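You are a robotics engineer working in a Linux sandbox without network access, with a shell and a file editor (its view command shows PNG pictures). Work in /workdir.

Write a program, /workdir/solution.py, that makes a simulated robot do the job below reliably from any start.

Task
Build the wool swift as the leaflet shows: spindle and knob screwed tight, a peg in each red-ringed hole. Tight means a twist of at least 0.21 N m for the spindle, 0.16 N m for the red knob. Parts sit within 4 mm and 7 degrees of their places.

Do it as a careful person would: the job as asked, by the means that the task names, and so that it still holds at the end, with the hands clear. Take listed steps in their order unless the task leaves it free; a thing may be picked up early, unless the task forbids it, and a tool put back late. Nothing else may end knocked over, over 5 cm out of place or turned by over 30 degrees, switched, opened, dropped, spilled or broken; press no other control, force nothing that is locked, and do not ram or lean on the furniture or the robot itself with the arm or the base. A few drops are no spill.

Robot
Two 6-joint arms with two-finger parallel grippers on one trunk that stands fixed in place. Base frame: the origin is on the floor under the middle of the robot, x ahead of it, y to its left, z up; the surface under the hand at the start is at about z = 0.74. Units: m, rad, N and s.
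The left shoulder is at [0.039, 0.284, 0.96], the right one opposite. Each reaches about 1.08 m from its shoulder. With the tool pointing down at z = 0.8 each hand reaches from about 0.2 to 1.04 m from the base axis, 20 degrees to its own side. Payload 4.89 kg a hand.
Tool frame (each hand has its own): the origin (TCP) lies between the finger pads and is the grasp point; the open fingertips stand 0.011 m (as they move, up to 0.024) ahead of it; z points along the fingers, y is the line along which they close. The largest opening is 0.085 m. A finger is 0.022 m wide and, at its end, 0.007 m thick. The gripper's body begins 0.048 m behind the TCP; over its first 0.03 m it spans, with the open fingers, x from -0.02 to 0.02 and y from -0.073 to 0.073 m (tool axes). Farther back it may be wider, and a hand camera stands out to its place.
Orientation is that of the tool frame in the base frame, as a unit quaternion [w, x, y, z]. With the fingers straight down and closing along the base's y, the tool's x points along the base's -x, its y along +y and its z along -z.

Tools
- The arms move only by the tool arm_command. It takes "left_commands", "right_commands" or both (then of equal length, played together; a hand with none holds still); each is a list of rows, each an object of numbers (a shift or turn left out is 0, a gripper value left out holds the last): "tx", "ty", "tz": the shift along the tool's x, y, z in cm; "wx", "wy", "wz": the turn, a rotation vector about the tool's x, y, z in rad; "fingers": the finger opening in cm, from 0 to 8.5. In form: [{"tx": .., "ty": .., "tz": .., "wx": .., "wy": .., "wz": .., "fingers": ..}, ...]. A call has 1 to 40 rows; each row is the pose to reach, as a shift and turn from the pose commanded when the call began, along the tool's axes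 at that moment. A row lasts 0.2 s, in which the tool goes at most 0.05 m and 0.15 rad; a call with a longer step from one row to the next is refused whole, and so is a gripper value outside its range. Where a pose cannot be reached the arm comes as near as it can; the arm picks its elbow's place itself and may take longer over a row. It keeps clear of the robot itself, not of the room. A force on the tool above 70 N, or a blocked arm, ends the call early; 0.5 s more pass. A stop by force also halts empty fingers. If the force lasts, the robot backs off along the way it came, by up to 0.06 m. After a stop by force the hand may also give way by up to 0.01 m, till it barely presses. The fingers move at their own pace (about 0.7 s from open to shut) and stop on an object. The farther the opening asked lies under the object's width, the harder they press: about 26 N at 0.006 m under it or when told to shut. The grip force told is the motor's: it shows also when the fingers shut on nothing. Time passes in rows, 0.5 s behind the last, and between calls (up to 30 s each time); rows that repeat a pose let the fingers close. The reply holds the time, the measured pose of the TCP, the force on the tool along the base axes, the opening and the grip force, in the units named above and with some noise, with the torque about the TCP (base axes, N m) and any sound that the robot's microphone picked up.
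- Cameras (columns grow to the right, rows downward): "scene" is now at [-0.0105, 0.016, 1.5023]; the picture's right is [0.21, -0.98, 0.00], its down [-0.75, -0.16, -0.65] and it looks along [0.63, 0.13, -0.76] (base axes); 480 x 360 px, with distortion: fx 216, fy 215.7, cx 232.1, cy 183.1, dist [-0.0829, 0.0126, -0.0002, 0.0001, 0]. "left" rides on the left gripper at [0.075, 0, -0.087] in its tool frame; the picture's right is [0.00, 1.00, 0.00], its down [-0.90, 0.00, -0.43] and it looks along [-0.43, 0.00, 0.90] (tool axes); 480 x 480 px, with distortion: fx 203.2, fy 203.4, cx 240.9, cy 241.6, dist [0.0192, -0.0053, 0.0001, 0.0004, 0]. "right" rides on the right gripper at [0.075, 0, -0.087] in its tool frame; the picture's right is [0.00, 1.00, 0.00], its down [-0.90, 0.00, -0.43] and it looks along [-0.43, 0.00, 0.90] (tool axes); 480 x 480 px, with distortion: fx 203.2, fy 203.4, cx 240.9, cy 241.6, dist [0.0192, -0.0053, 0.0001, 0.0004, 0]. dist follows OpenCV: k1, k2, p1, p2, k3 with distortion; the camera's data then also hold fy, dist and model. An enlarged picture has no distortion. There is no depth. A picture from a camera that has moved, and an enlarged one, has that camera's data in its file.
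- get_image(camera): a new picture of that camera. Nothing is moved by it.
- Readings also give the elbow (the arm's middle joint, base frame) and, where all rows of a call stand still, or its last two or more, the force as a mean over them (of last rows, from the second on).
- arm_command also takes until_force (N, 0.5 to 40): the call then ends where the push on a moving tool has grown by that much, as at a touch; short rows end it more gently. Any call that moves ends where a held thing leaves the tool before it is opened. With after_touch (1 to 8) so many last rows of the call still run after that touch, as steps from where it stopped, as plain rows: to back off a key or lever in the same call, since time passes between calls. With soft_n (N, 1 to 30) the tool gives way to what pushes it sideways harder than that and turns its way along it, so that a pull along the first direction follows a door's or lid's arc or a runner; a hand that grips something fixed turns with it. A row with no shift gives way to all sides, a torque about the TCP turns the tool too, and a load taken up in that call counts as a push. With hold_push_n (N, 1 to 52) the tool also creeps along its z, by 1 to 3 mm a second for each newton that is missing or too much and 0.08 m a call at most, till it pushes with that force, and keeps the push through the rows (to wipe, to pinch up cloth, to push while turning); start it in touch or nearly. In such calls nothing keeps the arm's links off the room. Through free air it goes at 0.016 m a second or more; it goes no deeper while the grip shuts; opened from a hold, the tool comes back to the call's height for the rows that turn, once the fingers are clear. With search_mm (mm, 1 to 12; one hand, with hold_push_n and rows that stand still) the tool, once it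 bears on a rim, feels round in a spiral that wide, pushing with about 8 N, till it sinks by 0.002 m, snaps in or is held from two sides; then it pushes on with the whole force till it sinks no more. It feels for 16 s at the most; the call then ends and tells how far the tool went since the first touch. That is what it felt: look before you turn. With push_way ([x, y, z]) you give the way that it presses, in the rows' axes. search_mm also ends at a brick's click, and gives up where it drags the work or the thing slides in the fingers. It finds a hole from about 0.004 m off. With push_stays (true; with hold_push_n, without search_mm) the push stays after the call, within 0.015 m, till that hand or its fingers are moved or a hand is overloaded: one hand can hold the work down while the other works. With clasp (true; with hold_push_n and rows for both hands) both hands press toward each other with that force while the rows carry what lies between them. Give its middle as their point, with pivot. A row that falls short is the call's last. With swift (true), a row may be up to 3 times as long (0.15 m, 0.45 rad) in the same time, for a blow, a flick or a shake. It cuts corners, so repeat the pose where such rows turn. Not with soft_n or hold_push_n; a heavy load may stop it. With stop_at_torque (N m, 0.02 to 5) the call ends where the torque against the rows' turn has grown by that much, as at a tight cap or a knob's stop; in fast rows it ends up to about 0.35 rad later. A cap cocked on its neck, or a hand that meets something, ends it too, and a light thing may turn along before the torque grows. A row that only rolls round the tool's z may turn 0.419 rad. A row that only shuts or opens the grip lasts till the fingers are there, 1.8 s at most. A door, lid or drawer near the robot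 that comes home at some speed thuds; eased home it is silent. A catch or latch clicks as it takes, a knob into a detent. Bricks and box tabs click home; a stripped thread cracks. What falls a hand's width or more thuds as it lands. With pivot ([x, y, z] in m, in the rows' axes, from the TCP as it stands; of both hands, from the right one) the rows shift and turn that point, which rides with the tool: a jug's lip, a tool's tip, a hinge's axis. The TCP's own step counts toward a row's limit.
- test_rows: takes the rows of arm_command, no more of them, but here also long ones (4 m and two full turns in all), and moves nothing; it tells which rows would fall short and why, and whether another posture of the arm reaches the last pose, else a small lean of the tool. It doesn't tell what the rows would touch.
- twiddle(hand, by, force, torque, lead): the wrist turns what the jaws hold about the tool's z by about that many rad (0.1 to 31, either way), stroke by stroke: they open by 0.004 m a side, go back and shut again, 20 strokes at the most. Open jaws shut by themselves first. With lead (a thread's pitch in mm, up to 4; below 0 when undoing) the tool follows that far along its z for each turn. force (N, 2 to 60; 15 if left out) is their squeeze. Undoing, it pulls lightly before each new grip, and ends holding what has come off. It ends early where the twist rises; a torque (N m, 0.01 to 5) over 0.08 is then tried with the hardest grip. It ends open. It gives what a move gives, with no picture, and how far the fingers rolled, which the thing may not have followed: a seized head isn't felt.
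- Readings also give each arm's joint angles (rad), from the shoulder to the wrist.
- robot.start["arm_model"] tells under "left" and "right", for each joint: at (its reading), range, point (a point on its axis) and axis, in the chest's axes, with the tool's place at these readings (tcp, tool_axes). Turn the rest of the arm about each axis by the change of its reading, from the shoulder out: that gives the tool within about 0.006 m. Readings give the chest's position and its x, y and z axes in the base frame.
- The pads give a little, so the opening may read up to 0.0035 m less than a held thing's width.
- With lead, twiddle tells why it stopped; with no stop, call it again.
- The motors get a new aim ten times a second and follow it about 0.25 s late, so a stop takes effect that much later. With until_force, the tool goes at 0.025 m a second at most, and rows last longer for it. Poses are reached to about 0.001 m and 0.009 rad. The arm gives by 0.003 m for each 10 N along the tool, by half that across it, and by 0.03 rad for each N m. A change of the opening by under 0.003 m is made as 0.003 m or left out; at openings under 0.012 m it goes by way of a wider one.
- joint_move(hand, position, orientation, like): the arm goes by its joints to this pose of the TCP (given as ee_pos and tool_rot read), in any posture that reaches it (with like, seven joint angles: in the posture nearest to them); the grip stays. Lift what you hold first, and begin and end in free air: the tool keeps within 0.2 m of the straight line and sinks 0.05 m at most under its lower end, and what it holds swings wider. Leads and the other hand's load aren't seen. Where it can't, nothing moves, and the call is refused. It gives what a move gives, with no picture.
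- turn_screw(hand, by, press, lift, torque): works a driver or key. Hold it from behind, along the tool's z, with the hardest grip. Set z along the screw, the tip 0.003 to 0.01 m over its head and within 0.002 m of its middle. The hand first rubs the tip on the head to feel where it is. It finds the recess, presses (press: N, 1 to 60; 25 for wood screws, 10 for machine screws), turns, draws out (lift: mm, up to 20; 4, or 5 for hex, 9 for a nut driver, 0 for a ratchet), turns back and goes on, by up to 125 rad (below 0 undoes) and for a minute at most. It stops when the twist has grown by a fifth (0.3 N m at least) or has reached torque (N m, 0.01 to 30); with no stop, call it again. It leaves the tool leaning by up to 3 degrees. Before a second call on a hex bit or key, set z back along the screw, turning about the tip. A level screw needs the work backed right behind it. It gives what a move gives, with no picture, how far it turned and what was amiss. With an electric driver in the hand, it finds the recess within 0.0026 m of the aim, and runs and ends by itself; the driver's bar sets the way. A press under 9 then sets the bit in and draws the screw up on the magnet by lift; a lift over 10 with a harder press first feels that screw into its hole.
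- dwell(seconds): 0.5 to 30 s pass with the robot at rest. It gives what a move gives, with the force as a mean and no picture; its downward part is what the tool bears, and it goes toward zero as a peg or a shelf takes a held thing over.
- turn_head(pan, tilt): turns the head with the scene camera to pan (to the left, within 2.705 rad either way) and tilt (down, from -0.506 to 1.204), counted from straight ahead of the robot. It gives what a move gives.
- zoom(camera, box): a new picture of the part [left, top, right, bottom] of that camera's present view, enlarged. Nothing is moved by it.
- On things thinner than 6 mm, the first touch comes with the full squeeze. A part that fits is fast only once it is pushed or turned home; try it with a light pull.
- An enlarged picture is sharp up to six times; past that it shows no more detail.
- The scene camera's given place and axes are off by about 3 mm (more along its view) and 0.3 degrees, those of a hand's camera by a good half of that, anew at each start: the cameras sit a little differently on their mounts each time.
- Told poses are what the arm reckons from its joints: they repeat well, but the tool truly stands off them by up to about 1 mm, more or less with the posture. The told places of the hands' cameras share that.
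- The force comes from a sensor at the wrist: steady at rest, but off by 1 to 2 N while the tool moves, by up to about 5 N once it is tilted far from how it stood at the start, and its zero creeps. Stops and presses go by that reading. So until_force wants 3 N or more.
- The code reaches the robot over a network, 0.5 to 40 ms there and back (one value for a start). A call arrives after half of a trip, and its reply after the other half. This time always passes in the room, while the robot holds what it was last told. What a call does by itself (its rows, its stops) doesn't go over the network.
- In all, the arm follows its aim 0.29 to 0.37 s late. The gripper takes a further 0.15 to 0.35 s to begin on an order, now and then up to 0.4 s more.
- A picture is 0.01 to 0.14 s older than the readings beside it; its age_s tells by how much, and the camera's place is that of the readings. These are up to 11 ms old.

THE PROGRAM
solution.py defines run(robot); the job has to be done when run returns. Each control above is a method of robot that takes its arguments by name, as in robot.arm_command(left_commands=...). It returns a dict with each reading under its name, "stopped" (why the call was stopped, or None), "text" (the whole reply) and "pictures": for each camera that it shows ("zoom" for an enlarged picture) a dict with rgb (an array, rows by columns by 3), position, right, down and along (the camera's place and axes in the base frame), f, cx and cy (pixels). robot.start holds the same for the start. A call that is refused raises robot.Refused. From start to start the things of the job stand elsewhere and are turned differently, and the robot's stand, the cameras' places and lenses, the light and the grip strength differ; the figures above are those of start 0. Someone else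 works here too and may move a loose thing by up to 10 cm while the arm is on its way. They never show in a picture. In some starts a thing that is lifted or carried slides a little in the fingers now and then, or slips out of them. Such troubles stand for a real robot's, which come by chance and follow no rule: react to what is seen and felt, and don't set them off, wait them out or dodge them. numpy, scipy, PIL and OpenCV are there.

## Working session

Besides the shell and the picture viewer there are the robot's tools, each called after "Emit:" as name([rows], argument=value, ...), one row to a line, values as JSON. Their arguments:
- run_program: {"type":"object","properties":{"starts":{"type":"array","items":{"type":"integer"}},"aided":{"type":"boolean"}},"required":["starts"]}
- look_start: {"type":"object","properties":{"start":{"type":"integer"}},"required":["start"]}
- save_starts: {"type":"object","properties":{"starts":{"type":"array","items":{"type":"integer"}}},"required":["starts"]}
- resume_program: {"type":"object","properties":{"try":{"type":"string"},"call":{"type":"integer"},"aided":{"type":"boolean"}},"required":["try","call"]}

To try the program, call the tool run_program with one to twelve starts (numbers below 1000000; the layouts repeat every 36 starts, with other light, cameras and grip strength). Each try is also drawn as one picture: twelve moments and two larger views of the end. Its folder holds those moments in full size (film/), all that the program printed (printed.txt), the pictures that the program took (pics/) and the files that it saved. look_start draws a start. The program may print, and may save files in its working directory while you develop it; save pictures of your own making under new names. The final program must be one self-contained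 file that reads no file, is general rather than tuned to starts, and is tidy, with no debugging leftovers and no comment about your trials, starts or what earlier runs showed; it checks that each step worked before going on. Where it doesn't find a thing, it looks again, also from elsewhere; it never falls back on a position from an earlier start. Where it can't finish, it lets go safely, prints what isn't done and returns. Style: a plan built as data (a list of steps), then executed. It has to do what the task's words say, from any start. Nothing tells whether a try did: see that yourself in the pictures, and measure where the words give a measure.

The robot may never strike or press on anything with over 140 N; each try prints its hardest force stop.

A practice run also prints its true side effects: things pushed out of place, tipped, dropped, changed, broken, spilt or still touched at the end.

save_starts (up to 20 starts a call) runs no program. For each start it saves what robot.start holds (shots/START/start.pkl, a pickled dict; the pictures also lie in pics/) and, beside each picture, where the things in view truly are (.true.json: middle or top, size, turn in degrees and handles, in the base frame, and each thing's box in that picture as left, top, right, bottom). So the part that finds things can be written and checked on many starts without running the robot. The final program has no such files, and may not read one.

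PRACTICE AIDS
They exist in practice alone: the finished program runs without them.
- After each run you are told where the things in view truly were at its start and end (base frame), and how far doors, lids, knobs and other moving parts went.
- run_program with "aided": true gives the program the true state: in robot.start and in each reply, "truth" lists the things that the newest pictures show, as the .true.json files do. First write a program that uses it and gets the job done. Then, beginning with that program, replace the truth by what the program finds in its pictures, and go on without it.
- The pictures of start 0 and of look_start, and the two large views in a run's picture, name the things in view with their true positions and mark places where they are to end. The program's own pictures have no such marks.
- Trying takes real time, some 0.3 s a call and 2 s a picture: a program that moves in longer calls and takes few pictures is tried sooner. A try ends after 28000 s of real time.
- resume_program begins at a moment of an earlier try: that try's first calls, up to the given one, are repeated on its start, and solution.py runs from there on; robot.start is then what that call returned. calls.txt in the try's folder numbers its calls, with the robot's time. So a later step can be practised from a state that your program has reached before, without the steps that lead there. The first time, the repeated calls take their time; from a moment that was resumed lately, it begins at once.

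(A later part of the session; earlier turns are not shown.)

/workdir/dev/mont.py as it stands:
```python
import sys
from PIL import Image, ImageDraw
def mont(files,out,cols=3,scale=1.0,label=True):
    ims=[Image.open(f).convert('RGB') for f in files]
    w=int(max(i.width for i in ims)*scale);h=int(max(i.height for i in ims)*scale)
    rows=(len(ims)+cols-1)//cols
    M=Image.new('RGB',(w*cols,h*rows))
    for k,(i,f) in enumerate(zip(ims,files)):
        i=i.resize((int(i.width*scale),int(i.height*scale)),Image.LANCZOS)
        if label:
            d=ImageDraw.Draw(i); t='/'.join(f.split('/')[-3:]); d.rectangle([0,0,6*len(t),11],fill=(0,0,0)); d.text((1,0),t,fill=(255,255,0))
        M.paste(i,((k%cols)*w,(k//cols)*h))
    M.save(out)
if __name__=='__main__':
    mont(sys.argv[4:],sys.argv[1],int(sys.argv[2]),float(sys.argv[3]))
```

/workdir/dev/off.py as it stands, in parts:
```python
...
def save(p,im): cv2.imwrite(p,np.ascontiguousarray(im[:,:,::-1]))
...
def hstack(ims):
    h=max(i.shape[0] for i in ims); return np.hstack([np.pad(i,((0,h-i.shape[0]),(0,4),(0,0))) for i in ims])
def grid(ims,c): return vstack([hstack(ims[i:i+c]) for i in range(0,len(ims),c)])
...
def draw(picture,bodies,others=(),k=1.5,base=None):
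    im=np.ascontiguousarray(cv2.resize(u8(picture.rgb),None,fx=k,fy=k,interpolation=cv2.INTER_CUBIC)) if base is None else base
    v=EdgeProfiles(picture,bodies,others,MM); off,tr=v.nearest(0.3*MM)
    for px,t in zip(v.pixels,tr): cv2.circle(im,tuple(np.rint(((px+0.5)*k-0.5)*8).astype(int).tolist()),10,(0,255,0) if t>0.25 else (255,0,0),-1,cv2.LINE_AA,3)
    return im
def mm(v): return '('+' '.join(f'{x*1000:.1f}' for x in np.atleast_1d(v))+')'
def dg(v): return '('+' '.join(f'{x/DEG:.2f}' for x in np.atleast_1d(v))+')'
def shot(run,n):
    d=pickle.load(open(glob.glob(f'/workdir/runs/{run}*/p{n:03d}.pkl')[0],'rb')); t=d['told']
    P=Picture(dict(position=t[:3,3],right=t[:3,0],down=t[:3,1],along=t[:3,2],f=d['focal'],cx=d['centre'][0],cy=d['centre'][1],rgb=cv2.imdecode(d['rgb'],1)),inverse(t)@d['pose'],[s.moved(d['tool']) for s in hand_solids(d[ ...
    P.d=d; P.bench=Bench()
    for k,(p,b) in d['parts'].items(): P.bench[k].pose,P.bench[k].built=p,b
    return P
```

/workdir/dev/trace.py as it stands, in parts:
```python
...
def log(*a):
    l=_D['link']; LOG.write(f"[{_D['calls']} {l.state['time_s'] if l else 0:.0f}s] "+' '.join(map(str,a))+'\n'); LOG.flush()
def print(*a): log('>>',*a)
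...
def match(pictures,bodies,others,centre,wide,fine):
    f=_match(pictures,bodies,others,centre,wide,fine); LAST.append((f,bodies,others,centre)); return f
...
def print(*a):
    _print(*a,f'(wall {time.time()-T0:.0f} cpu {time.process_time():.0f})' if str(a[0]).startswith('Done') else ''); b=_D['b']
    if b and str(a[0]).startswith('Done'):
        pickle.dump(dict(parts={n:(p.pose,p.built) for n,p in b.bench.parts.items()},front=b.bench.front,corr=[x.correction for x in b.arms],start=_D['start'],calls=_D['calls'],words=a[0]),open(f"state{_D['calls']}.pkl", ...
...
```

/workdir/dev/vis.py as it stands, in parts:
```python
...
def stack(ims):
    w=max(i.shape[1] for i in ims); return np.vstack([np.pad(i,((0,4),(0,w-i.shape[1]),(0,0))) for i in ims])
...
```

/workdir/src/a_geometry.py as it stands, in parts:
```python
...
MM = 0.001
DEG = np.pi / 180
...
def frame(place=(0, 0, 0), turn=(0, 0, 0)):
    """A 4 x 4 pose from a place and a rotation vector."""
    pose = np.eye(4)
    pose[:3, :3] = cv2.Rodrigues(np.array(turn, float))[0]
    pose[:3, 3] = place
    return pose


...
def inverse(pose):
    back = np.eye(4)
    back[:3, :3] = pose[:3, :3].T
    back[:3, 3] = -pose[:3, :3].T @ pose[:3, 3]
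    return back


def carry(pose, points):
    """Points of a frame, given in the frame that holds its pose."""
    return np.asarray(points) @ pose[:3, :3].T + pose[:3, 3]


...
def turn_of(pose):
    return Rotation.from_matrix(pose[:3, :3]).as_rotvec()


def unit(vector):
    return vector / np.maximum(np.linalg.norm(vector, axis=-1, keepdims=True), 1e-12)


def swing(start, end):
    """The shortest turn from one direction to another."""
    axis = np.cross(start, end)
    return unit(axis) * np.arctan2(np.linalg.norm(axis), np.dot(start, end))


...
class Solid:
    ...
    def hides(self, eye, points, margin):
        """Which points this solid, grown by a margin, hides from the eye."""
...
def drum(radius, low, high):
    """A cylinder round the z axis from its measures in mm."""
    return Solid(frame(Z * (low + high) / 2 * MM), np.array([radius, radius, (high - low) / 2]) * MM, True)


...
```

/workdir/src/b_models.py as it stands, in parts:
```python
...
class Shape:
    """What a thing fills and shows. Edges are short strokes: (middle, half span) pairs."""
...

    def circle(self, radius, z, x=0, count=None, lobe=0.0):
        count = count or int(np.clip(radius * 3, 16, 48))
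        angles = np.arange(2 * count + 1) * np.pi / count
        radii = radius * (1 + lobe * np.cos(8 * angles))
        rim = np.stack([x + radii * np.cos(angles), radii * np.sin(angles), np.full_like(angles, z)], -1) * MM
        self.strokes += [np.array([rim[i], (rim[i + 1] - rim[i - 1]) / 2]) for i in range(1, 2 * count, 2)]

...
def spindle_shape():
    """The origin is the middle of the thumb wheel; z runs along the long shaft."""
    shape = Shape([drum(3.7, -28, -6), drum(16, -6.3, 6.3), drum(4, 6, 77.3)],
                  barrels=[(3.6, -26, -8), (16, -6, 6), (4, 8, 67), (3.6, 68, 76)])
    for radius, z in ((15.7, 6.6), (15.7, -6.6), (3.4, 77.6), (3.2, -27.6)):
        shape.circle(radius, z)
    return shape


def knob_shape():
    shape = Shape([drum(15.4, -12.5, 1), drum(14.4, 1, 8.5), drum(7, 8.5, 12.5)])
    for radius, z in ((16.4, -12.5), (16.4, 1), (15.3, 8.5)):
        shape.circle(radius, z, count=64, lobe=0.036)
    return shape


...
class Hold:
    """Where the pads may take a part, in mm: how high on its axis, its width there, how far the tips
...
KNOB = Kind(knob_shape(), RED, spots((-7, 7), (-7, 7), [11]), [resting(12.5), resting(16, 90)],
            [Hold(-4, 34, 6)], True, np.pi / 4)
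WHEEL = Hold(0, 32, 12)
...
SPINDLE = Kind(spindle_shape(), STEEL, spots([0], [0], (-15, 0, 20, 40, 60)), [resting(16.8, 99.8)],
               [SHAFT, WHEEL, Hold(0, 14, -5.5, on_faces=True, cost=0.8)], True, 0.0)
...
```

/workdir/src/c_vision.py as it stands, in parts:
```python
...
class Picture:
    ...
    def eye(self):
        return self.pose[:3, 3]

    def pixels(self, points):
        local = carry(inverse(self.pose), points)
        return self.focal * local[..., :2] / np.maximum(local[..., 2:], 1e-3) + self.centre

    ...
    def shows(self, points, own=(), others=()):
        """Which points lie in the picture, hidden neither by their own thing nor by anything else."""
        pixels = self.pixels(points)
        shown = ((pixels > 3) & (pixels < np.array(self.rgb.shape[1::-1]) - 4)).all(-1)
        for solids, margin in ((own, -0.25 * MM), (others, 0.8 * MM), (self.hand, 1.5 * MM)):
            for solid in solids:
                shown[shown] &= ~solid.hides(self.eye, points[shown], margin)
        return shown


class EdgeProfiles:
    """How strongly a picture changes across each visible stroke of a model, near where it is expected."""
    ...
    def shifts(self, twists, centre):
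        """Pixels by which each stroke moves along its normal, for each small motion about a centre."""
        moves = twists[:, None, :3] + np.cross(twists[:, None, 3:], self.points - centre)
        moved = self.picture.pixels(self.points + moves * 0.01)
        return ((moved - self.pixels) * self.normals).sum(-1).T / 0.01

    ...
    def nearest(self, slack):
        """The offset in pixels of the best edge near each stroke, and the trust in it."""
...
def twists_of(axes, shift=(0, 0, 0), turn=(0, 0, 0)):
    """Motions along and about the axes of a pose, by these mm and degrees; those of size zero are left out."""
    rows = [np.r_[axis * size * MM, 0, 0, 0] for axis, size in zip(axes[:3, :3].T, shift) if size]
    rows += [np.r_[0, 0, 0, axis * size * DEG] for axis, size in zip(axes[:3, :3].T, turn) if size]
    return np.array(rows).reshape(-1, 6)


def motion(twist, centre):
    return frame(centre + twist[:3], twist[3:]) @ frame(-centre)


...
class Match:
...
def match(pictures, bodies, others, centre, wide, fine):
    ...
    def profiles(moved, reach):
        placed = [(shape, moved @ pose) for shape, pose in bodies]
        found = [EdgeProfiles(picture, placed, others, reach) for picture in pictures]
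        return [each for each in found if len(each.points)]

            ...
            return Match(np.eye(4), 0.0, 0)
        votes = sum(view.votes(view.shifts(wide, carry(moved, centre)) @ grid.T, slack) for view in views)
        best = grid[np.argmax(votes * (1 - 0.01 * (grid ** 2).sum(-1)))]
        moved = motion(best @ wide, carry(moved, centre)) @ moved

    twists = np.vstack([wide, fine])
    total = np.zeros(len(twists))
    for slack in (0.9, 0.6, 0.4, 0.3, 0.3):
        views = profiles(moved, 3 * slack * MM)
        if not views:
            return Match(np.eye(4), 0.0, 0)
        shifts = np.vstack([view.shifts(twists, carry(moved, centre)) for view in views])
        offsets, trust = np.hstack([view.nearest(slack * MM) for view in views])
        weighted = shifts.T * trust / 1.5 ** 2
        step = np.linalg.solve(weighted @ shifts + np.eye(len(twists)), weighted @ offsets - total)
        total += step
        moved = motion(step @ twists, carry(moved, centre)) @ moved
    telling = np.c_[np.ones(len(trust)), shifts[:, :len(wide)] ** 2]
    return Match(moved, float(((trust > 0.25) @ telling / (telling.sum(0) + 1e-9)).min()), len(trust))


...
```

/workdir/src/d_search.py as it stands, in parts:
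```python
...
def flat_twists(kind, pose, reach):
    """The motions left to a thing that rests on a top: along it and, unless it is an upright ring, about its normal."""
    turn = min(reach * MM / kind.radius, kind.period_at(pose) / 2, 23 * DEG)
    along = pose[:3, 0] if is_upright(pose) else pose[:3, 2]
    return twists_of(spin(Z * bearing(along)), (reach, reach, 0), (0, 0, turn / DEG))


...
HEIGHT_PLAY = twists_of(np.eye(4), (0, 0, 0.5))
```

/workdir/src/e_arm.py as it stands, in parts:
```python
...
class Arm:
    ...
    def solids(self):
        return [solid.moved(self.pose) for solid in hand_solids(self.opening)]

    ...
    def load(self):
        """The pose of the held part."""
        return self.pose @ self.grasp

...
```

```bash
cd /workdir && cat > dev/n2.py <<'E'
exec(open('/workdir/dev/off.py').read())
ims=[]
for run,n in (('030_start2',31),('030_start2',53),('030_start0',33)):
    P=shot(run,n); load=P.d['tool']@P.d['grasp']
    f=match([P],[(SPINDLE.shape,load)],[],carry(P.d['tool'],Z*15*MM),twists_of(np.eye(4),(2,2,1)),twists_of(np.eye(4),(0,0,0.1)))
    print(f.support,mm(carry(f.motion,load[:3,3])-load[:3,3]),dg(swing(Z,load[:3,2])))
    pose=f.motion@load
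    k=4; im=np.ascontiguousarray(cv2.resize(cv2.imdecode(P.d['rgb'],1),None,fx=k,fy=k,interpolation=cv2.INTER_CUBIC))
    im=draw(P,[(SPINDLE.shape,pose)],k=k,base=im)
    c=((P.pixels(carry(pose,-Z*0.015))+0.5)*k).astype(int); ims.append(im[c[1]-330:c[1]+330,c[0]-200:c[0]+200])
save('/tmp/m.png',hstack(ims))
E
python3 dev/n2.py
```

```text
0.9121231879292252 (-0.5 -2.1 0.2) (0.03 0.13 -0.00)
0.9072713413416394 (-0.4 -2.0 -0.0) (0.16 0.29 -0.00)
0.9561502057046047 (1.3 -1.9 0.1) (-0.22 0.15 0.00)
```

View /tmp/m.png

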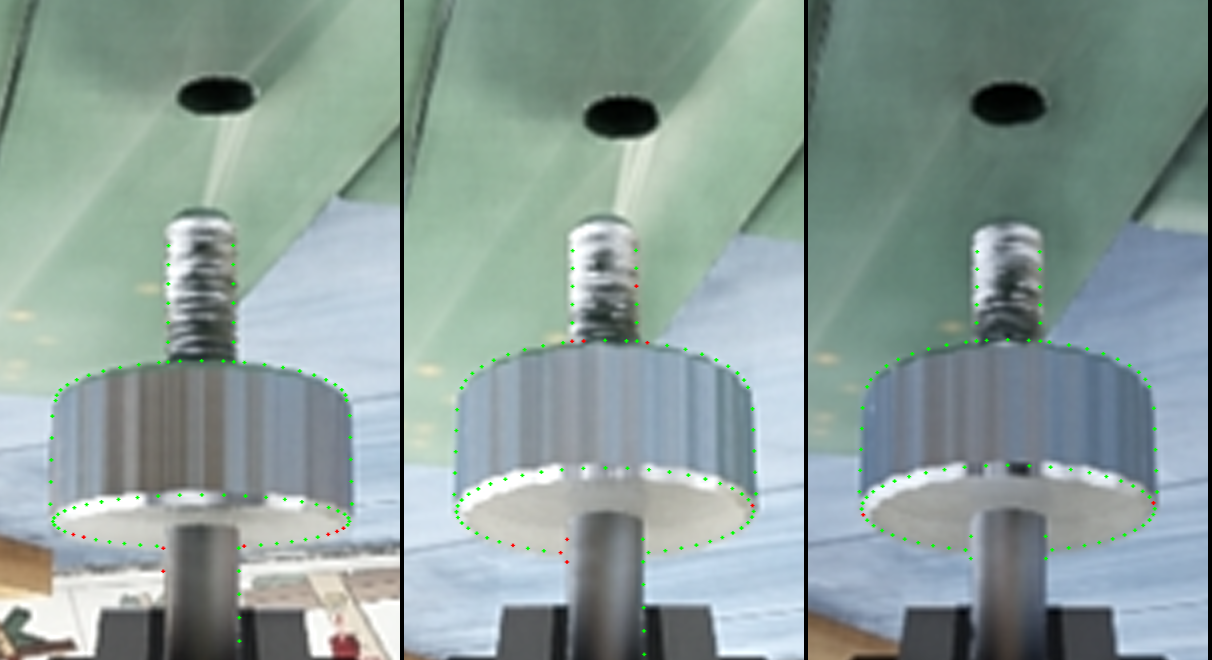

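```bash
cd /workdir && cat > dev/n3.py <<'E'
exec(open('/workdir/dev/off.py').read())
import re
def sup(P,bodies,others,centre,wide,slack):
    v=EdgeProfiles(P,bodies,others,3*slack*MM); sh=v.shifts(wide,centre); off,tr=v.nearest(slack*MM)
    tel=np.c_[np.ones(len(tr)),sh**2]; return float(((tr>0.25)@tel/(tel.sum(0)+1e-9)).min())
rng=np.random.default_rng(0)
res={}
for run in ('030_start0','030_start2','030_start3'):
    for l in open(f'runs/{run}/log.txt'):
        m=re.search(r'track ov(\d+) (.*?) (OK|NO) ([\d.]+)/',l)
        if not m: continue
        n,name=int(m[1]),m[2]; P=shot(run,n); part=P.bench[name]
        if part.pose is None: continue
        names=[name]
        if part.built: names=[k for k in {'lower foot':('lower foot','upper foot','spindle'),'upper foot':('upper foot','lower foot')}.get(name,('dark arm','pale arm','spindle')) if P.bench[k].built]
        parts=[P.bench[k] for k in names]; others=P.bench.solids(*parts)
        e=re.search(r'err\((.*?)\)',l); bad=e and np.linalg.norm(np.array(e[1].split(),float))>5
        for fake in (0,1):
            if fake and bad: continue
            a=rng.uniform(0,6.28); D=frame(np.array([np.cos(a),np.sin(a),0])*rng.uniform(0.015,0.04)*fake)
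            c=carry(D,part.pose[:3,3]); wide=flat_twists(part.kind,part.pose,8); B=[(p.kind.shape,D@p.pose) for p in parts]
            f=match([P],B,others,c,wide,HEIGHT_PLAY)
            if f.strokes==0: continue
            B=[(s,f.motion@p) for s,p in B]
            wrong=bad or np.linalg.norm(carry(f.motion,c)-part.pose[:3,3])>0.011
            res.setdefault((part.kind.is_round and name[:3] or 'bar',bool(wrong)),[]).append([sup(P,B,others,c,wide,s) for s in (0.3,0.5,0.7)]+[n,int(run[-1])])
for k in sorted(res):
    a=np.array(res[k]); o=np.argsort(a[:,1]*(-1 if k[1] else 1))[:3]
    print(k,len(a),np.median(a[:,:3],0).round(2),*[a[i].round(2) for i in o])
E
python3 dev/n3.py
```

```text
('bar', False) 151 [0.69 0.81 0.89] [ 0.15  0.16  0.25 35.    0.  ] [ 0.15  0.17  0.21 57.    2.  ] [ 0.12  0.18  0.22 66.    0.  ]
('bar', True) 115 [0.2  0.25 0.31] [ 0.62  0.62  0.64 31.    2.  ] [ 0.55  0.6   0.64 31.    3.  ] [ 0.5   0.5   0.52 43.    2.  ]
('bea', False) 4 [0.98 1.   1.  ] [ 0.96  0.96  0.96 45.    3.  ] [ 1.  1.  1. 42.  0.] [ 0.98  1.    1.   43.    0.  ]
('bea', True) 4 [0.08 0.15 0.15] [ 0.14  0.2   0.29 45.    3.  ] [ 0.1   0.19  0.19 43.    0.  ] [ 0.06  0.1   0.1  44.    3.  ]
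('col', False) 4 [1. 1. 1.] [ 1.  1.  1. 54.  0.] [ 1.  1.  1. 55.  0.] [ 1.  1.  1. 68.  3.]
('col', True) 3 [0.06 0.06 0.11] [ 0.13  0.14  0.19 69.    3.  ] [ 0.06  0.06  0.11 54.    0.  ] [ 0.    0.02  0.02 68.    3.  ]
('kno', False) 5 [0.76 0.92 0.92] [ 0.51  0.61  0.72 58.    0.  ] [ 0.47  0.63  0.77 72.    3.  ] [ 0.83  0.92  0.92 59.    0.  ]
('kno', True) 5 [0.09 0.18 0.2 ] [ 0.33  0.38  0.41 59.    0.  ] [ 0.2   0.26  0.29 58.    0.  ] [ 0.07  0.18  0.2  77.    3.  ]
('peg', False) 16 [0.74 0.93 0.99] [ 0.49  0.65  0.93 67.    0.  ] [ 0.49  0.67  0.94 68.    0.  ] [  0.61   0.7    0.95 103.     3.  ]
('peg', True) 16 [0.31 0.34 0.41] [ 0.39  0.51  0.61 72.    0.  ] [ 0.47  0.47  0.55 76.    0.  ] [  0.45   0.47   0.53 107.     3.  ]
('spa', False) 6 [1. 1. 1.] [ 1.  1.  1. 38.  0.] [ 0.94  1.    1.   39.    0.  ] [ 1.  1.  1. 58.  2.]
('spa', True) 12 [0.28 0.4  0.52] [ 0.4   0.56  0.67 73.    2.  ] [ 0.4   0.53  0.67 95.    2.  ] [ 0.28  0.52  0.59 41.    3.  ]
('spi', False) 13 [0.81 0.91 0.96] [ 0.26  0.35  0.46 27.    2.  ] [ 0.72  0.8   0.91 26.    2.  ] [ 0.74  0.82  0.91 27.    2.  ]
('spi', True) 12 [0.28 0.3  0.36] [ 0.74  0.78  0.82 27.    3.  ] [ 0.58  0.58  0.66 29.    2.  ] [ 0.45  0.45  0.68 26.    0.  ]
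```

```bash
cd /workdir && grep -E "ov0(35|66|67|68|70|58|59)" runs/030_start0/log.txt | cut -c1-140; grep -E "ov057" runs/030_start2/log.txt| cut -c1-140; python3 dev/mont.py /tmp/m.jpg 3 0.6 runs/030_start0/ov0{66,67,68,69,70,58}.jpg
```

```text
[94 238s]   track ov035 lower foot OK 0.71/176 (0.4 -0.6 -1.2) (-0.1) err(0.5 -1.9 0.0) yaw0.0 
[245 687s]   track ov058 knob OK 0.52/107 (-3.7 -2.4 0.7) (-8.0) err(-0.7 -0.2 0.5) 
[248 693s]   track ov059 knob OK 0.79/102 (1.3 -0.0 -0.8) (-14.0) err(0.6 -0.2 0.5) 
[328 1005s]   track ov066 dark arm OK 0.76/125 (-0.3 -0.7 -0.1) (-0.8) err(-0.1 -1.2 -0.0) yaw-0.7 
[331 1018s]   track ov067 peg 1 OK 0.53/78 (-2.2 -2.3 -0.1) (0.0) err(-0.0 -0.3 0.5) 
[334 1023s]   track ov068 peg 1 OK 0.80/80 (0.8 0.1 -0.3) (0.0) err(0.7 -0.3 0.5) 
[343 1040s]   track ov070 dark arm OK 0.64/162 (0.2 -0.0 -0.3) (-0.2) err(-0.1 -0.8 -0.0) yaw0.3 
[343 1040s]   track ov070 peg 1 OK 0.91/70 (0.6 0.8 0.1) (0.0) err(1.4 0.1 0.2) 
[221 733s]   track ov057 upper foot OK 0.86/122 (-0.3 0.8 -0.3) (-0.5) err(0.7 -0.7 0.0) yaw-0.4 
```

View /tmp/m.jpg

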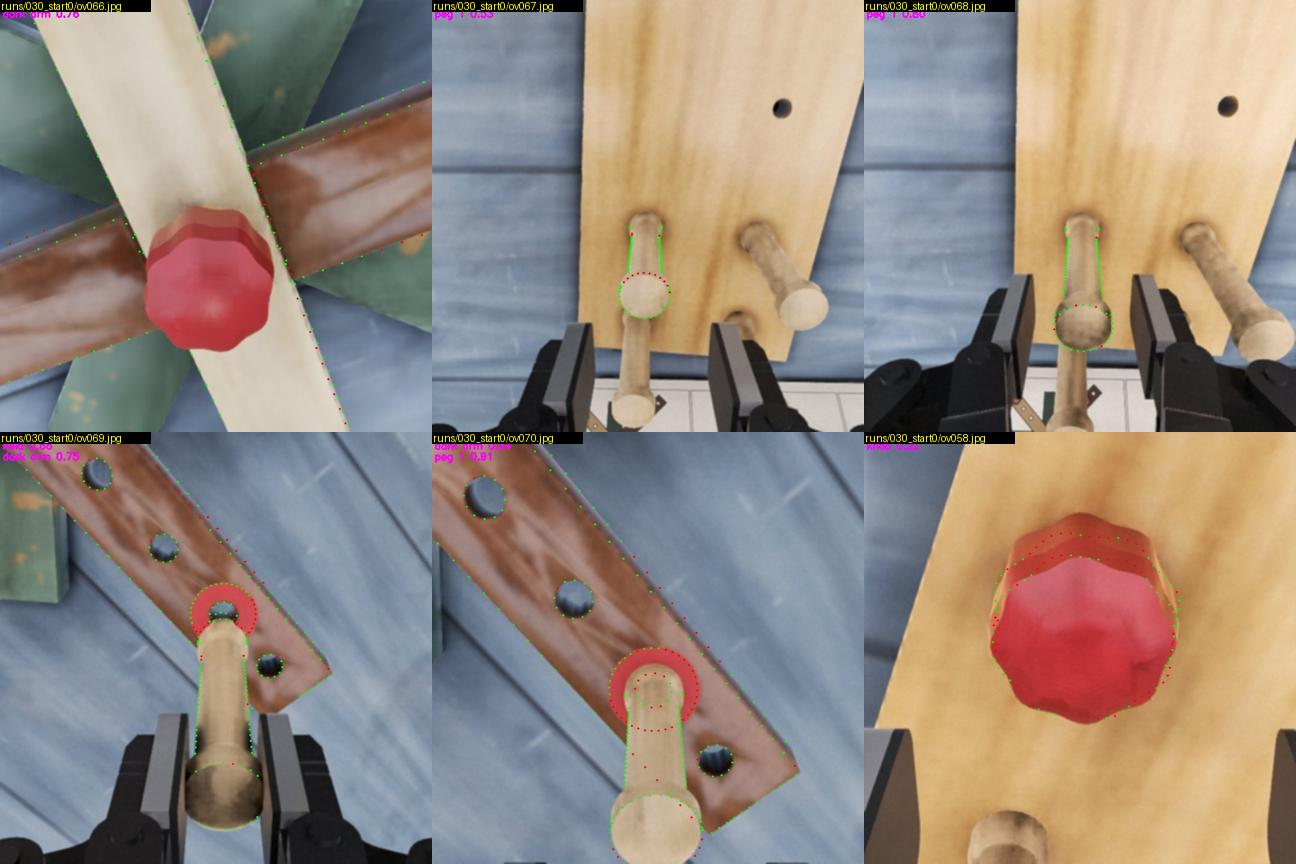

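```bash
cd /workdir && python3 - <<'E'
import re
p='src/c_vision.py'; s=open(p).read()
s=s.replace('''        for solids, margin in ((own, -0.25 * MM), (others, 0.8 * MM), (self.hand, 1.5 * MM)):
            for solid in solids:
                shown[shown] &= ~solid.hides(self.eye, points[shown], margin)''','''        nearer = points + 2 * MM * unit(self.eye - points)
        for solids, margin, ends in ((own, -0.25 * MM, points), (others, 0.8 * MM, nearer), (self.hand, 1.5 * MM, points)):
            for solid in solids:
                shown[shown] &= ~solid.hides(self.eye, ends[shown], margin)''')
s=s.replace('''    telling = np.c_[np.ones(len(trust)), shifts[:, :len(wide)] ** 2]
''','''    trust = np.hstack([view.nearest(0.5 * MM)[1] for view in views])
    telling = np.c_[np.ones(len(trust)), shifts[:, :len(wide)] ** 2]
''')
s=s.replace("views = profiles(moved, 3 * slack * MM)","views = profiles(moved, (slack + 0.5) * 2 * MM)")
open(p,'w').write(s)
E
cat > dev/n4.py <<'E'
exec(open('/workdir/dev/off.py').read())
from scipy.optimize import minimize
cases=[('030_start0',58),('030_start0',59),('030_start3',72),('030_start3',77),('030_start3',78),('030_start0',66)]
Ps=[shot(*c) for c in cases]
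def shape(v):
    s=Shape([drum(14.5,-12.5,1),drum(13.5,1,8),drum(7,8.5,12.5)])
    for r,z,l in v: s.circle(r,z,count=64,lobe=l)
    return s
v=[(16.4,-12.5,0.045),(15.3,8.5,0.045)]
for it in range(3):
    poses=[]
    for P in Ps:
        k=P.bench['knob']; f=match([P],[(shape(v),k.pose)],P.bench.solids(k),k.pose[:3,3],flat_twists(KNOB,k.pose,8),HEIGHT_PLAY); poses.append(f.motion@k.pose); print(round(f.support,2),mm(f.motion[:3,3]*0+carry(f.motion,k.pose[:3,3])-k.pose[:3,3])[-6:],end=' ')
    def score(c):
        t=[]
        for P,pose in zip(Ps,poses):
            e=EdgeProfiles(P,[(shape([c]),pose)],P.bench.solids(P.bench['knob']),MM)
            t.append(e.nearest(0.25*MM)[1])
        return np.hstack(t).mean()
    for i,(r,z,l) in enumerate(v):
        best=max(itertools.product(r+np.array([-.6,-.3,0,.3,.6]),z+np.array([-1,-.5,0,.5,1])*(i>0),l+np.array([-.01,0,.01])),key=score); v[i]=best
    print(np.round(v,3).tolist())
for z in range(-10,8,2): print(z,[round(score((r,z,v[0][2])),2) for r in (15.5,16,16.5,17)])
save('/tmp/m.png',grid([cv2.resize(draw(P,[(shape(v),p)],P.bench.solids(P.bench['knob'])),(420,420),interpolation=cv2.INTER_AREA) for P,p in zip(Ps,poses)],3))
E
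python3 dev/n4.py
```

```text
0.7  -0.2) 0.99  -0.9) 0.58 3 0.2) 0.97  -0.4) 0.97  -0.6) 0.91  -0.5) [[16.1, -12.5, 0.035], [15.3, 8.5, 0.035]]
0.72 6 0.2) 1.0  -0.9) 0.63 3 0.1) 0.98  -0.2) 0.98  -0.8) 0.91  -0.2) [[16.1, -12.5, 0.035], [15.3, 8.5, 0.035]]
0.72 6 0.2) 1.0  -0.9) 0.63 3 0.1) 0.98  -0.2) 0.98  -0.8) 0.91  -0.2) [[16.1, -12.5, 0.035], [15.3, 8.5, 0.035]]
-10 [np.float64(0.18), np.float64(0.26), np.float64(0.41), np.float64(0.33)]
-8 [np.float64(0.18), np.float64(0.27), np.float64(0.31), np.float64(0.27)]
-6 [np.float64(0.18), np.float64(0.26), np.float64(0.3), np.float64(0.24)]
-4 [np.float64(0.2), np.float64(0.26), np.float64(0.29), np.float64(0.24)]
-2 [np.float64(0.25), np.float64(0.26), np.float64(0.28), np.float64(0.24)]
0 [np.float64(0.26), np.float64(0.36), np.float64(0.26), np.float64(0.21)]
2 [np.float64(0.2), np.float64(0.26), np.float64(0.35), np.float64(0.2)]
4 [np.float64(0.19), np.float64(0.22), np.float64(0.23), np.float64(0.28)]
6 [np.float64(0.2), np.float64(0.26), np.float64(0.28), np.float64(0.26)]
```

View /tmp/m.png

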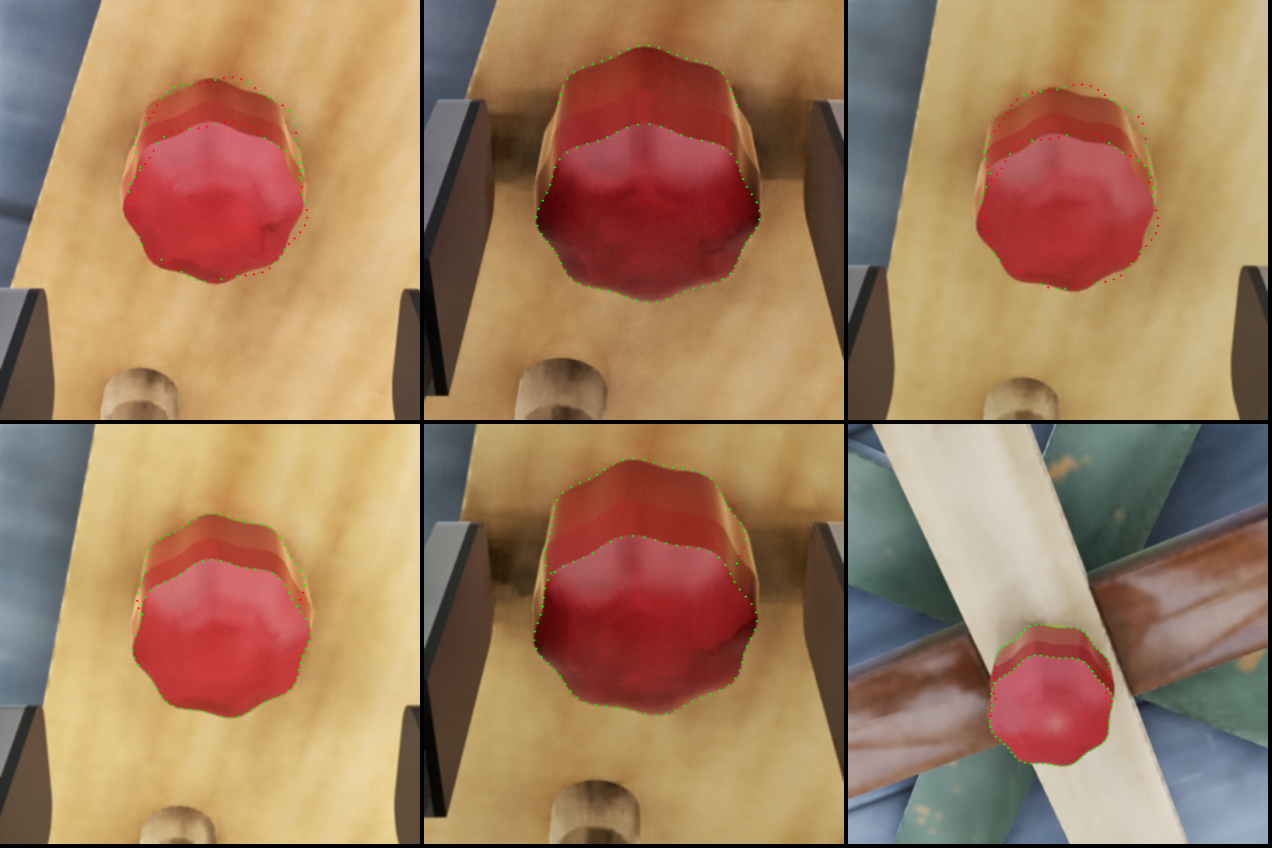

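```bash
cd /workdir && python3 - <<'E'
p='src/b_models.py'; s=open(p).read()
s=s.replace('''    def circle(self, radius, z, x=0, count=None, lobe=0.0):
        count = count or int(np.clip(radius * 3, 16, 48))
        angles = np.arange(2 * count + 1) * np.pi / count
        radii = radius * (1 + lobe * np.cos(8 * angles))
        rim = np.stack([x + radii * np.cos(angles), radii * np.sin(angles), np.full_like(angles, z)], -1) * MM
''','''    def circle(self, radius, z, x=0, count=None):
        count = count or int(np.clip(radius * 3, 16, 48))
        angles = np.arange(2 * count + 1) * np.pi / count
        rim = np.stack([x + radius * np.cos(angles), radius * np.sin(angles), np.full_like(angles, z)], -1) * MM
''')
s=s.replace('''    for radius, z in ((16.4, -12.5), (16.4, 1), (15.3, 8.5)):
        shape.circle(radius, z, count=64, lobe=0.036)
''','''    for radius, z in ((16.1, -12.5), (15.3, 8.5)):
        shape.circle(radius, z)
''')
s=s.replace("[Hold(-4, 34, 6)], True, np.pi / 4)","[Hold(-4, 34, 6)], True, 0.0)")
s=s.replace("(3.4, 77.6), (3.2, -27.6)):","(3.4, 77.6), (3.6, -27.5)):")
open(p,'w').write(s)
E
cat > dev/n5.py <<'E'
exec(open('/workdir/dev/off.py').read())
ims=[]
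for c in [('030_start0',58),('030_start0',59),('030_start3',72),('030_start3',77),('030_start3',78),('030_start0',66),('030_start0',67),('030_start0',68)]:
    P=shot(*c); k=P.bench['knob' if c[1] not in(67,68) else 'peg 1']; f=match([P],[(k.kind.shape,k.pose)],P.bench.solids(k),k.pose[:3,3],flat_twists(k.kind,k.pose,8),HEIGHT_PLAY); print(c,round(f.support,2),mm(carry(f.motion,k.pose[:3,3])-k.pose[:3,3]))
for n in (31,81,87):
    P=shot('030_start3',n); F=[P.bench['lower foot'],P.bench['upper foot']]; c=F[0].pose[:3,3]
    f=match([P],[(k.kind.shape,k.pose) for k in F],P.bench.solids(*F),c,flat_twists(F[0].kind,F[0].pose,8),HEIGHT_PLAY); print(n,round(f.support,2),mm(carry(f.motion,c)-c))
for run,n in (('030_start2',31),('030_start2',53),('030_start0',33)):
    P=shot(run,n); T=P.d['tool']; load=T@P.d['grasp']
    f=match([P],[(SPINDLE.shape,load)],[],carry(T,Z*15*MM),twists_of(T,(2,2,0),(0,1.5,0)),twists_of(T,(0,0,0.3),(0.3,0,0.3)))
    pose=f.motion@load; tip=-Z*0.028
    print(f.support,mm((carry(pose,tip)-carry(load,tip))),dg(swing(Z,pose[:3,2])))
    k=4; im=np.ascontiguousarray(cv2.resize(cv2.imdecode(P.d['rgb'],1),None,fx=k,fy=k,interpolation=cv2.INTER_CUBIC))
    im=draw(P,[(SPINDLE.shape,pose)],k=k,base=im)
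    c=((P.pixels(carry(pose,-Z*0.012))+0.5)*k).astype(int); ims.append(im[c[1]-170:c[1]+270,c[0]-180:c[0]+180])
save('/tmp/m.png',hstack(ims))
E
python3 dev/n5.py
```

```text
('030_start0', 58) 0.93 (-2.7 -2.2 0.1)
('030_start0', 59) 0.95 (1.3 0.1 -0.7)
('030_start3', 72) 0.92 (-0.8 -0.5 0.1)
('030_start3', 77) 0.92 (-1.0 0.3 0.3)
('030_start3', 78) 0.93 (-0.2 -0.3 -0.5)
('030_start0', 66) 0.95 (-0.7 -1.2 0.2)
('030_start0', 67) 0.71 (-2.4 -2.3 0.0)
('030_start0', 68) 0.66 (-0.2 0.1 -0.0)
31 0.8 (0.2 -0.2 -1.0)
81 0.6 (1.4 -1.3 -0.8)
87 0.51 (0.8 -0.4 -0.7)
0.9364502706980504 (0.7 -2.7 0.4) (-0.71 -1.56 0.00)
0.92896707432029 (0.9 -2.9 0.1) (-1.07 -1.64 0.00)
0.9755424154912474 (1.9 -2.2 0.6) (-1.35 -1.69 0.00)
```

View /tmp/m.png

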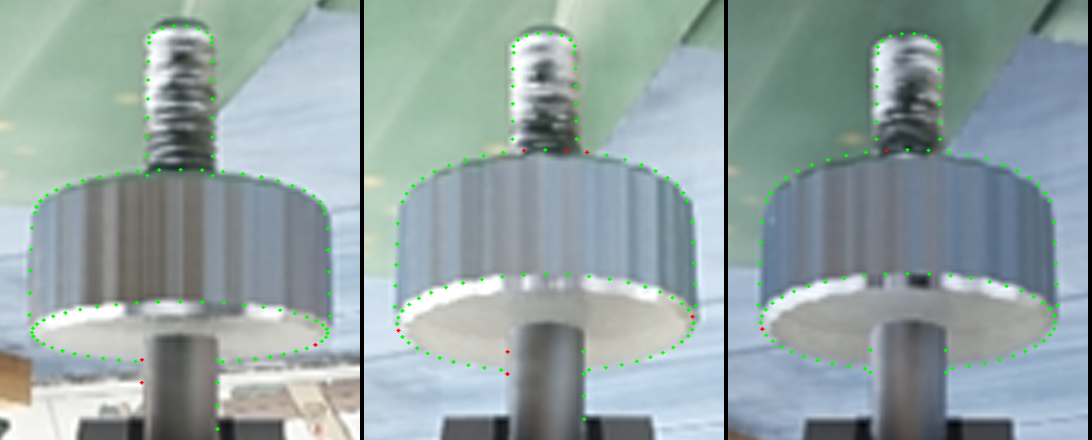

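```bash
cd /workdir && ls runs/030_start0 | grep -v "^ov\|^p[0-9]\|^state" ; cat > dev/n6.py <<'E'
exec(open('/workdir/dev/off.py').read())
def shape(c,h,r):
    s=Shape([drum(3.7,-27.4,-6),drum(16,-h+c,h-c),drum(r,-h,h),drum(4,6,77.3)],barrels=[(3.6,-26,-8),(16,-6,6),(4,8,67),(3.6,68,76)])
    for a,z in ((16,h-c),(16,c-h),(r,h),(r,-h),(3.4,77.6),(3.6,-27.5)): s.circle(a,z,count=32 if a>10 else None)
    return s
cases=(('030_start2',31),('030_start2',42),('030_start2',53),('030_start0',33),('030_start3',28))
Ps=[shot(*c) for c in cases]
for v in [None,(1,7,15),(0.8,7,15.2),(1.2,7,14.8),(1,6.8,15),(1,7.2,15)]:
    out=[]
    for P in Ps:
        if P.d['grasp'] is None: continue
        T=P.d['tool']; load=T@P.d['grasp']; S=SPINDLE.shape if v is None else shape(*v)
        f=match([P],[(S,load)],[],carry(T,Z*15*MM),twists_of(T,(2,2,0),(0,1.5,0)),twists_of(T,(0,0,0.3),(0.3,0,0.3)))
        tip=-Z*0.028; d=carry(f.motion@load,tip)-carry(load,tip); fw=unit(T[:3,2]*(1,1,0))
        out.append(f"{f.support:.2f} t{turn_of(inverse(T)@f.motion@T)[1]/DEG:.1f} d{d@fw*1000:.1f} z{d[2]*1000:.1f}")
    print(v,' | '.join(out))
E
python3 dev/n6.py;  grep -v "of its own" runs/030_start3/log.txt | sed -n '/Done: lay the upper/,/Done: stand the spindle/p' | cut -c1-150
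```

```text
calls.txt
film
film.png
log.txt
pics
printed.txt
solution.py
None 0.94 t-1.8 d2.0 z0.4 | 0.96 t-2.0 d2.1 z0.2 | 0.93 t-2.3 d2.3 z0.1 | 0.98 t-2.2 d2.8 z0.6 | 1.00 t2.3 d2.0 z-0.1
(1, 7, 15) 0.92 t-0.4 d0.7 z0.6 | 0.96 t0.2 d0.1 z0.5 | 0.94 t0.2 d0.1 z0.4 | 0.93 t-0.6 d1.5 z0.9 | 1.00 t2.7 d2.7 z0.3
(0.8, 7, 15.2) 0.91 t-0.8 d1.1 z0.5 | 0.96 t-0.2 d0.6 z0.5 | 0.95 t-0.5 d0.9 z0.4 | 0.89 t-0.8 d1.8 z0.8 | 1.00 t2.8 d2.8 z0.4
(1.2, 7, 14.8) 0.92 t-0.2 d0.5 z0.6 | 0.94 t0.5 d-0.2 z0.5 | 0.88 t0.4 d-0.1 z0.5 | 0.90 t-0.4 d1.4 z0.9 | 1.00 t2.6 d2.6 z0.3
(1, 6.8, 15) 0.89 t0.3 d0.0 z0.6 | 0.93 t0.6 d-0.2 z0.6 | 0.88 t0.6 d-0.2 z0.5 | 0.90 t-0.3 d1.3 z1.0 | 1.00 t2.7 d2.7 z0.3
(1, 7.2, 15) 0.86 t-1.1 d1.4 z0.5 | 0.96 t-0.3 d0.7 z0.4 | 0.96 t-1.1 d1.4 z0.3 | 0.95 t-1.0 d2.0 z0.8 | 1.00 t2.7 d2.7 z0.3
[64 162s] >> Done: lay the upper foot across it. (wall 152 cpu 29)
[64 162s]   plan spindle l w8/24 lean46 yaw-76 [ 0.904 -0.056  0.757] 
[66 168s]   track ov026 spindle OK 0.64/136 (-0.9 0.3 -0.3) (-0.7) err(0.8 -0.4 -0.5) tilt100 
[66 168s]   plan spindle l w8/24 lean46 yaw-77 [ 0.904 -0.055  0.757] 
[68 174s]   feel l 4 free (0.5 -0.4 0.1) F [2.5, -0.4, 1.4]
[69 174s]   track ov027 spindle OK 0.81/97 (-0.0 -0.3 -0.1) (-0.2) err(0.9 -0.7 -0.5) tilt100 
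[70 175s]   shut l (8.0) 45.3
[74 185s]   grasp ov028 spindle 0.65/45 0.93/52 (-3.6 -1.7 4.7) (0.1 -0.6 0.2) err(2.2 -2.0 -6.5) tilt1
[74 185s]   track ov028 upper foot OK 1.00/56 (-0.7 0.2 -0.1) (0.2) err(1.4 0.0 0.0) yaw-0.2 
[76 188s]   grasp ov029 spindle 0.93/54 (0.0 -0.3 0.0) (0.1 -0.0 0.1) err(3.0 -1.9 -6.3) tilt2
[76 188s]   track ov029 upper foot OK 1.00/54 (0.3 0.1 -0.1) (0.0) err(1.7 0.2 0.0) yaw-0.1 
[78 191s]   settle 2 (0.0 0.2 0.2) (0.1 -0.1 0.2)
[79 193s]   feel l 4 free (0.3 -0.1 0.0) F [3.0, -0.6, 0.3]
[82 197s]   track ov030 upper foot NO 0.37/66 (-0.4 -0.4 0.0) (-0.3) err(1.7 0.2 0.0) yaw-0.1 colour 0.93
[82 197s]   track ov030 upper foot NO 0.37/66 (-0.4 -0.4 0.0) (-0.3) err(1.7 0.2 0.0) yaw-0.1 colour 0.93
[82 197s]   track ov030 upper foot OK 0.51/65 (-0.4 -0.4 0.0) (-0.3) err(1.3 -0.2 0.0) yaw-0.4 
[82 197s]   track ov030 spindle OK 0.85/126 (0.0 0.1 0.1) (0.0) err(1.6 -0.0 0.5) 
[82 197s] >> Done: stand the spindle in the feet. (wall 187 cpu 32)
```

```bash
cd /workdir && python3 dev/mont.py /tmp/m.jpg 3 0.6 runs/030_start3/ov0{27,28,30}.jpg; python3 - <<'E'
import pickle,numpy as np
np.set_printoptions(precision=4,suppress=True)
for n in (27,28,29):
    d=pickle.load(open(f'/workdir/runs/030_start3/p{n:03d}.pkl','rb')); print([t for t in d['truth'] if t['name']=='spindle'], d['tool'][:3,3], d['tool'][:3,2], None if d['grasp'] is None else (d['tool']@d['grasp']@[0,0,0.025,1]))
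E
```

```text
[{'name': 'spindle', 'centre': [0.897, -0.031, 0.753], 'size': [0.032, 0.032, 0.106], 'yaw': 103.0, 'tilt': 100, 'foot_top_z': [0.728, 0.777]}] [ 0.8946 -0.0162  0.7659] [ 0.1656 -0.6992 -0.6955] [0.8869 0.0181 0.7511 1.    ]
[{'name': 'spindle', 'centre': [0.489, 0.111, 0.833], 'size': [0.032, 0.032, 0.106], 'yaw': 111.0, 'tilt': 1, 'foot_top_z': [0.779, 0.886]}] [0.4853 0.1259 0.8456] [ 0.201  -0.7806 -0.5919] [0.4893 0.1104 0.8322 1.    ]
[{'name': 'spindle', 'centre': [0.486, 0.113, 0.839], 'size': [0.032, 0.032, 0.106], 'yaw': 111.0, 'tilt': 2, 'foot_top_z': [0.785, 0.893]}] [0.4827 0.1282 0.8516] [ 0.2043 -0.7865 -0.5827] [0.4887 0.1111 0.8327 1.    ]
```

View /tmp/m.jpg

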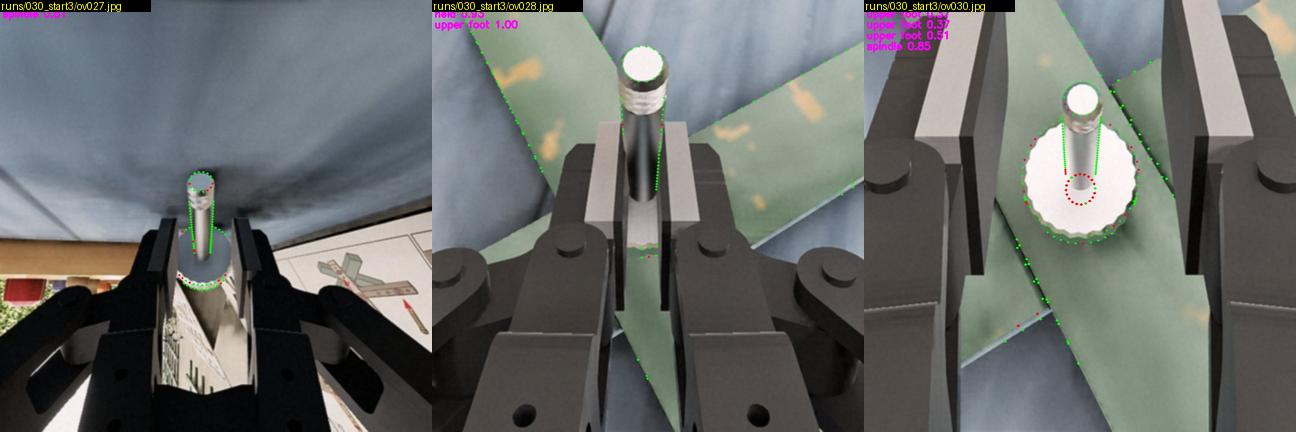

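```bash
cd /workdir && cat > dev/n7.py <<'E'
exec(open('/workdir/dev/off.py').read())
for run,n in (('030_start3',28),('030_start3',30),('030_start2',61),('030_start2',67),('030_start0',36),('030_start0',41)):
    P=shot(run,n); pose=P.d['tool']@P.d['grasp'] if P.d['held']=='spindle' else P.bench['spindle'].pose
    if pose is None: pose=P.bench['upper foot'].pose@frame(Z*0.0275)
    out=[]
    for r in np.arange(2.6,4.3,0.2):
        s=Shape([]); s.circle(r,78,count=24)
        c=carry(pose,Z*0.078); v=EdgeProfiles(P,[(s,pose)],[],6*MM)
        if not len(v.points): break
        W=twists_of(np.eye(4),(3,3,0)); g=np.stack(np.meshgrid(*[np.linspace(-1,1,61)]*2),-1).reshape(-1,2)
        cols=np.clip(np.rint(v.shifts(W,c)@g.T).astype(int)+v.half,0,2*v.half)
        out.append(np.take_along_axis(v.strength,cols,1).mean(0).max())
    print(n,np.round(np.array(out)*100,1),mm(np.linalg.norm(P.eye-c)))
print(np.arange(2.6,4.3,0.2))
E
python3 dev/n7.py
```

```text
28 [17.  18.8 16.8 13.7 11.8 11.3 12.   9.4  7.8] (81.2)
30 [14.5 22.  28.2 17.6 13.5 14.6 12.1 11.3 11. ] (162.6)
61 [ 9.2 12.2 16.8 12.5  9.8 10.  10.5  8.8  7.4] (156.9)
67 [11.  16.6 19.2 14.3 10.9 12.7 13.7 10.4  8.5] (166.6)
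36 [15.9 17.4 17.9 18.  17.4 14.6 12.8 12.7 12.3] (149.1)
41 [10.  14.2 20.7 15.8 11.1 10.1 12.8 10.8  9.2] (157.5)
[2.6 2.8 3.  3.2 3.4 3.6 3.8 4.  4.2]
```

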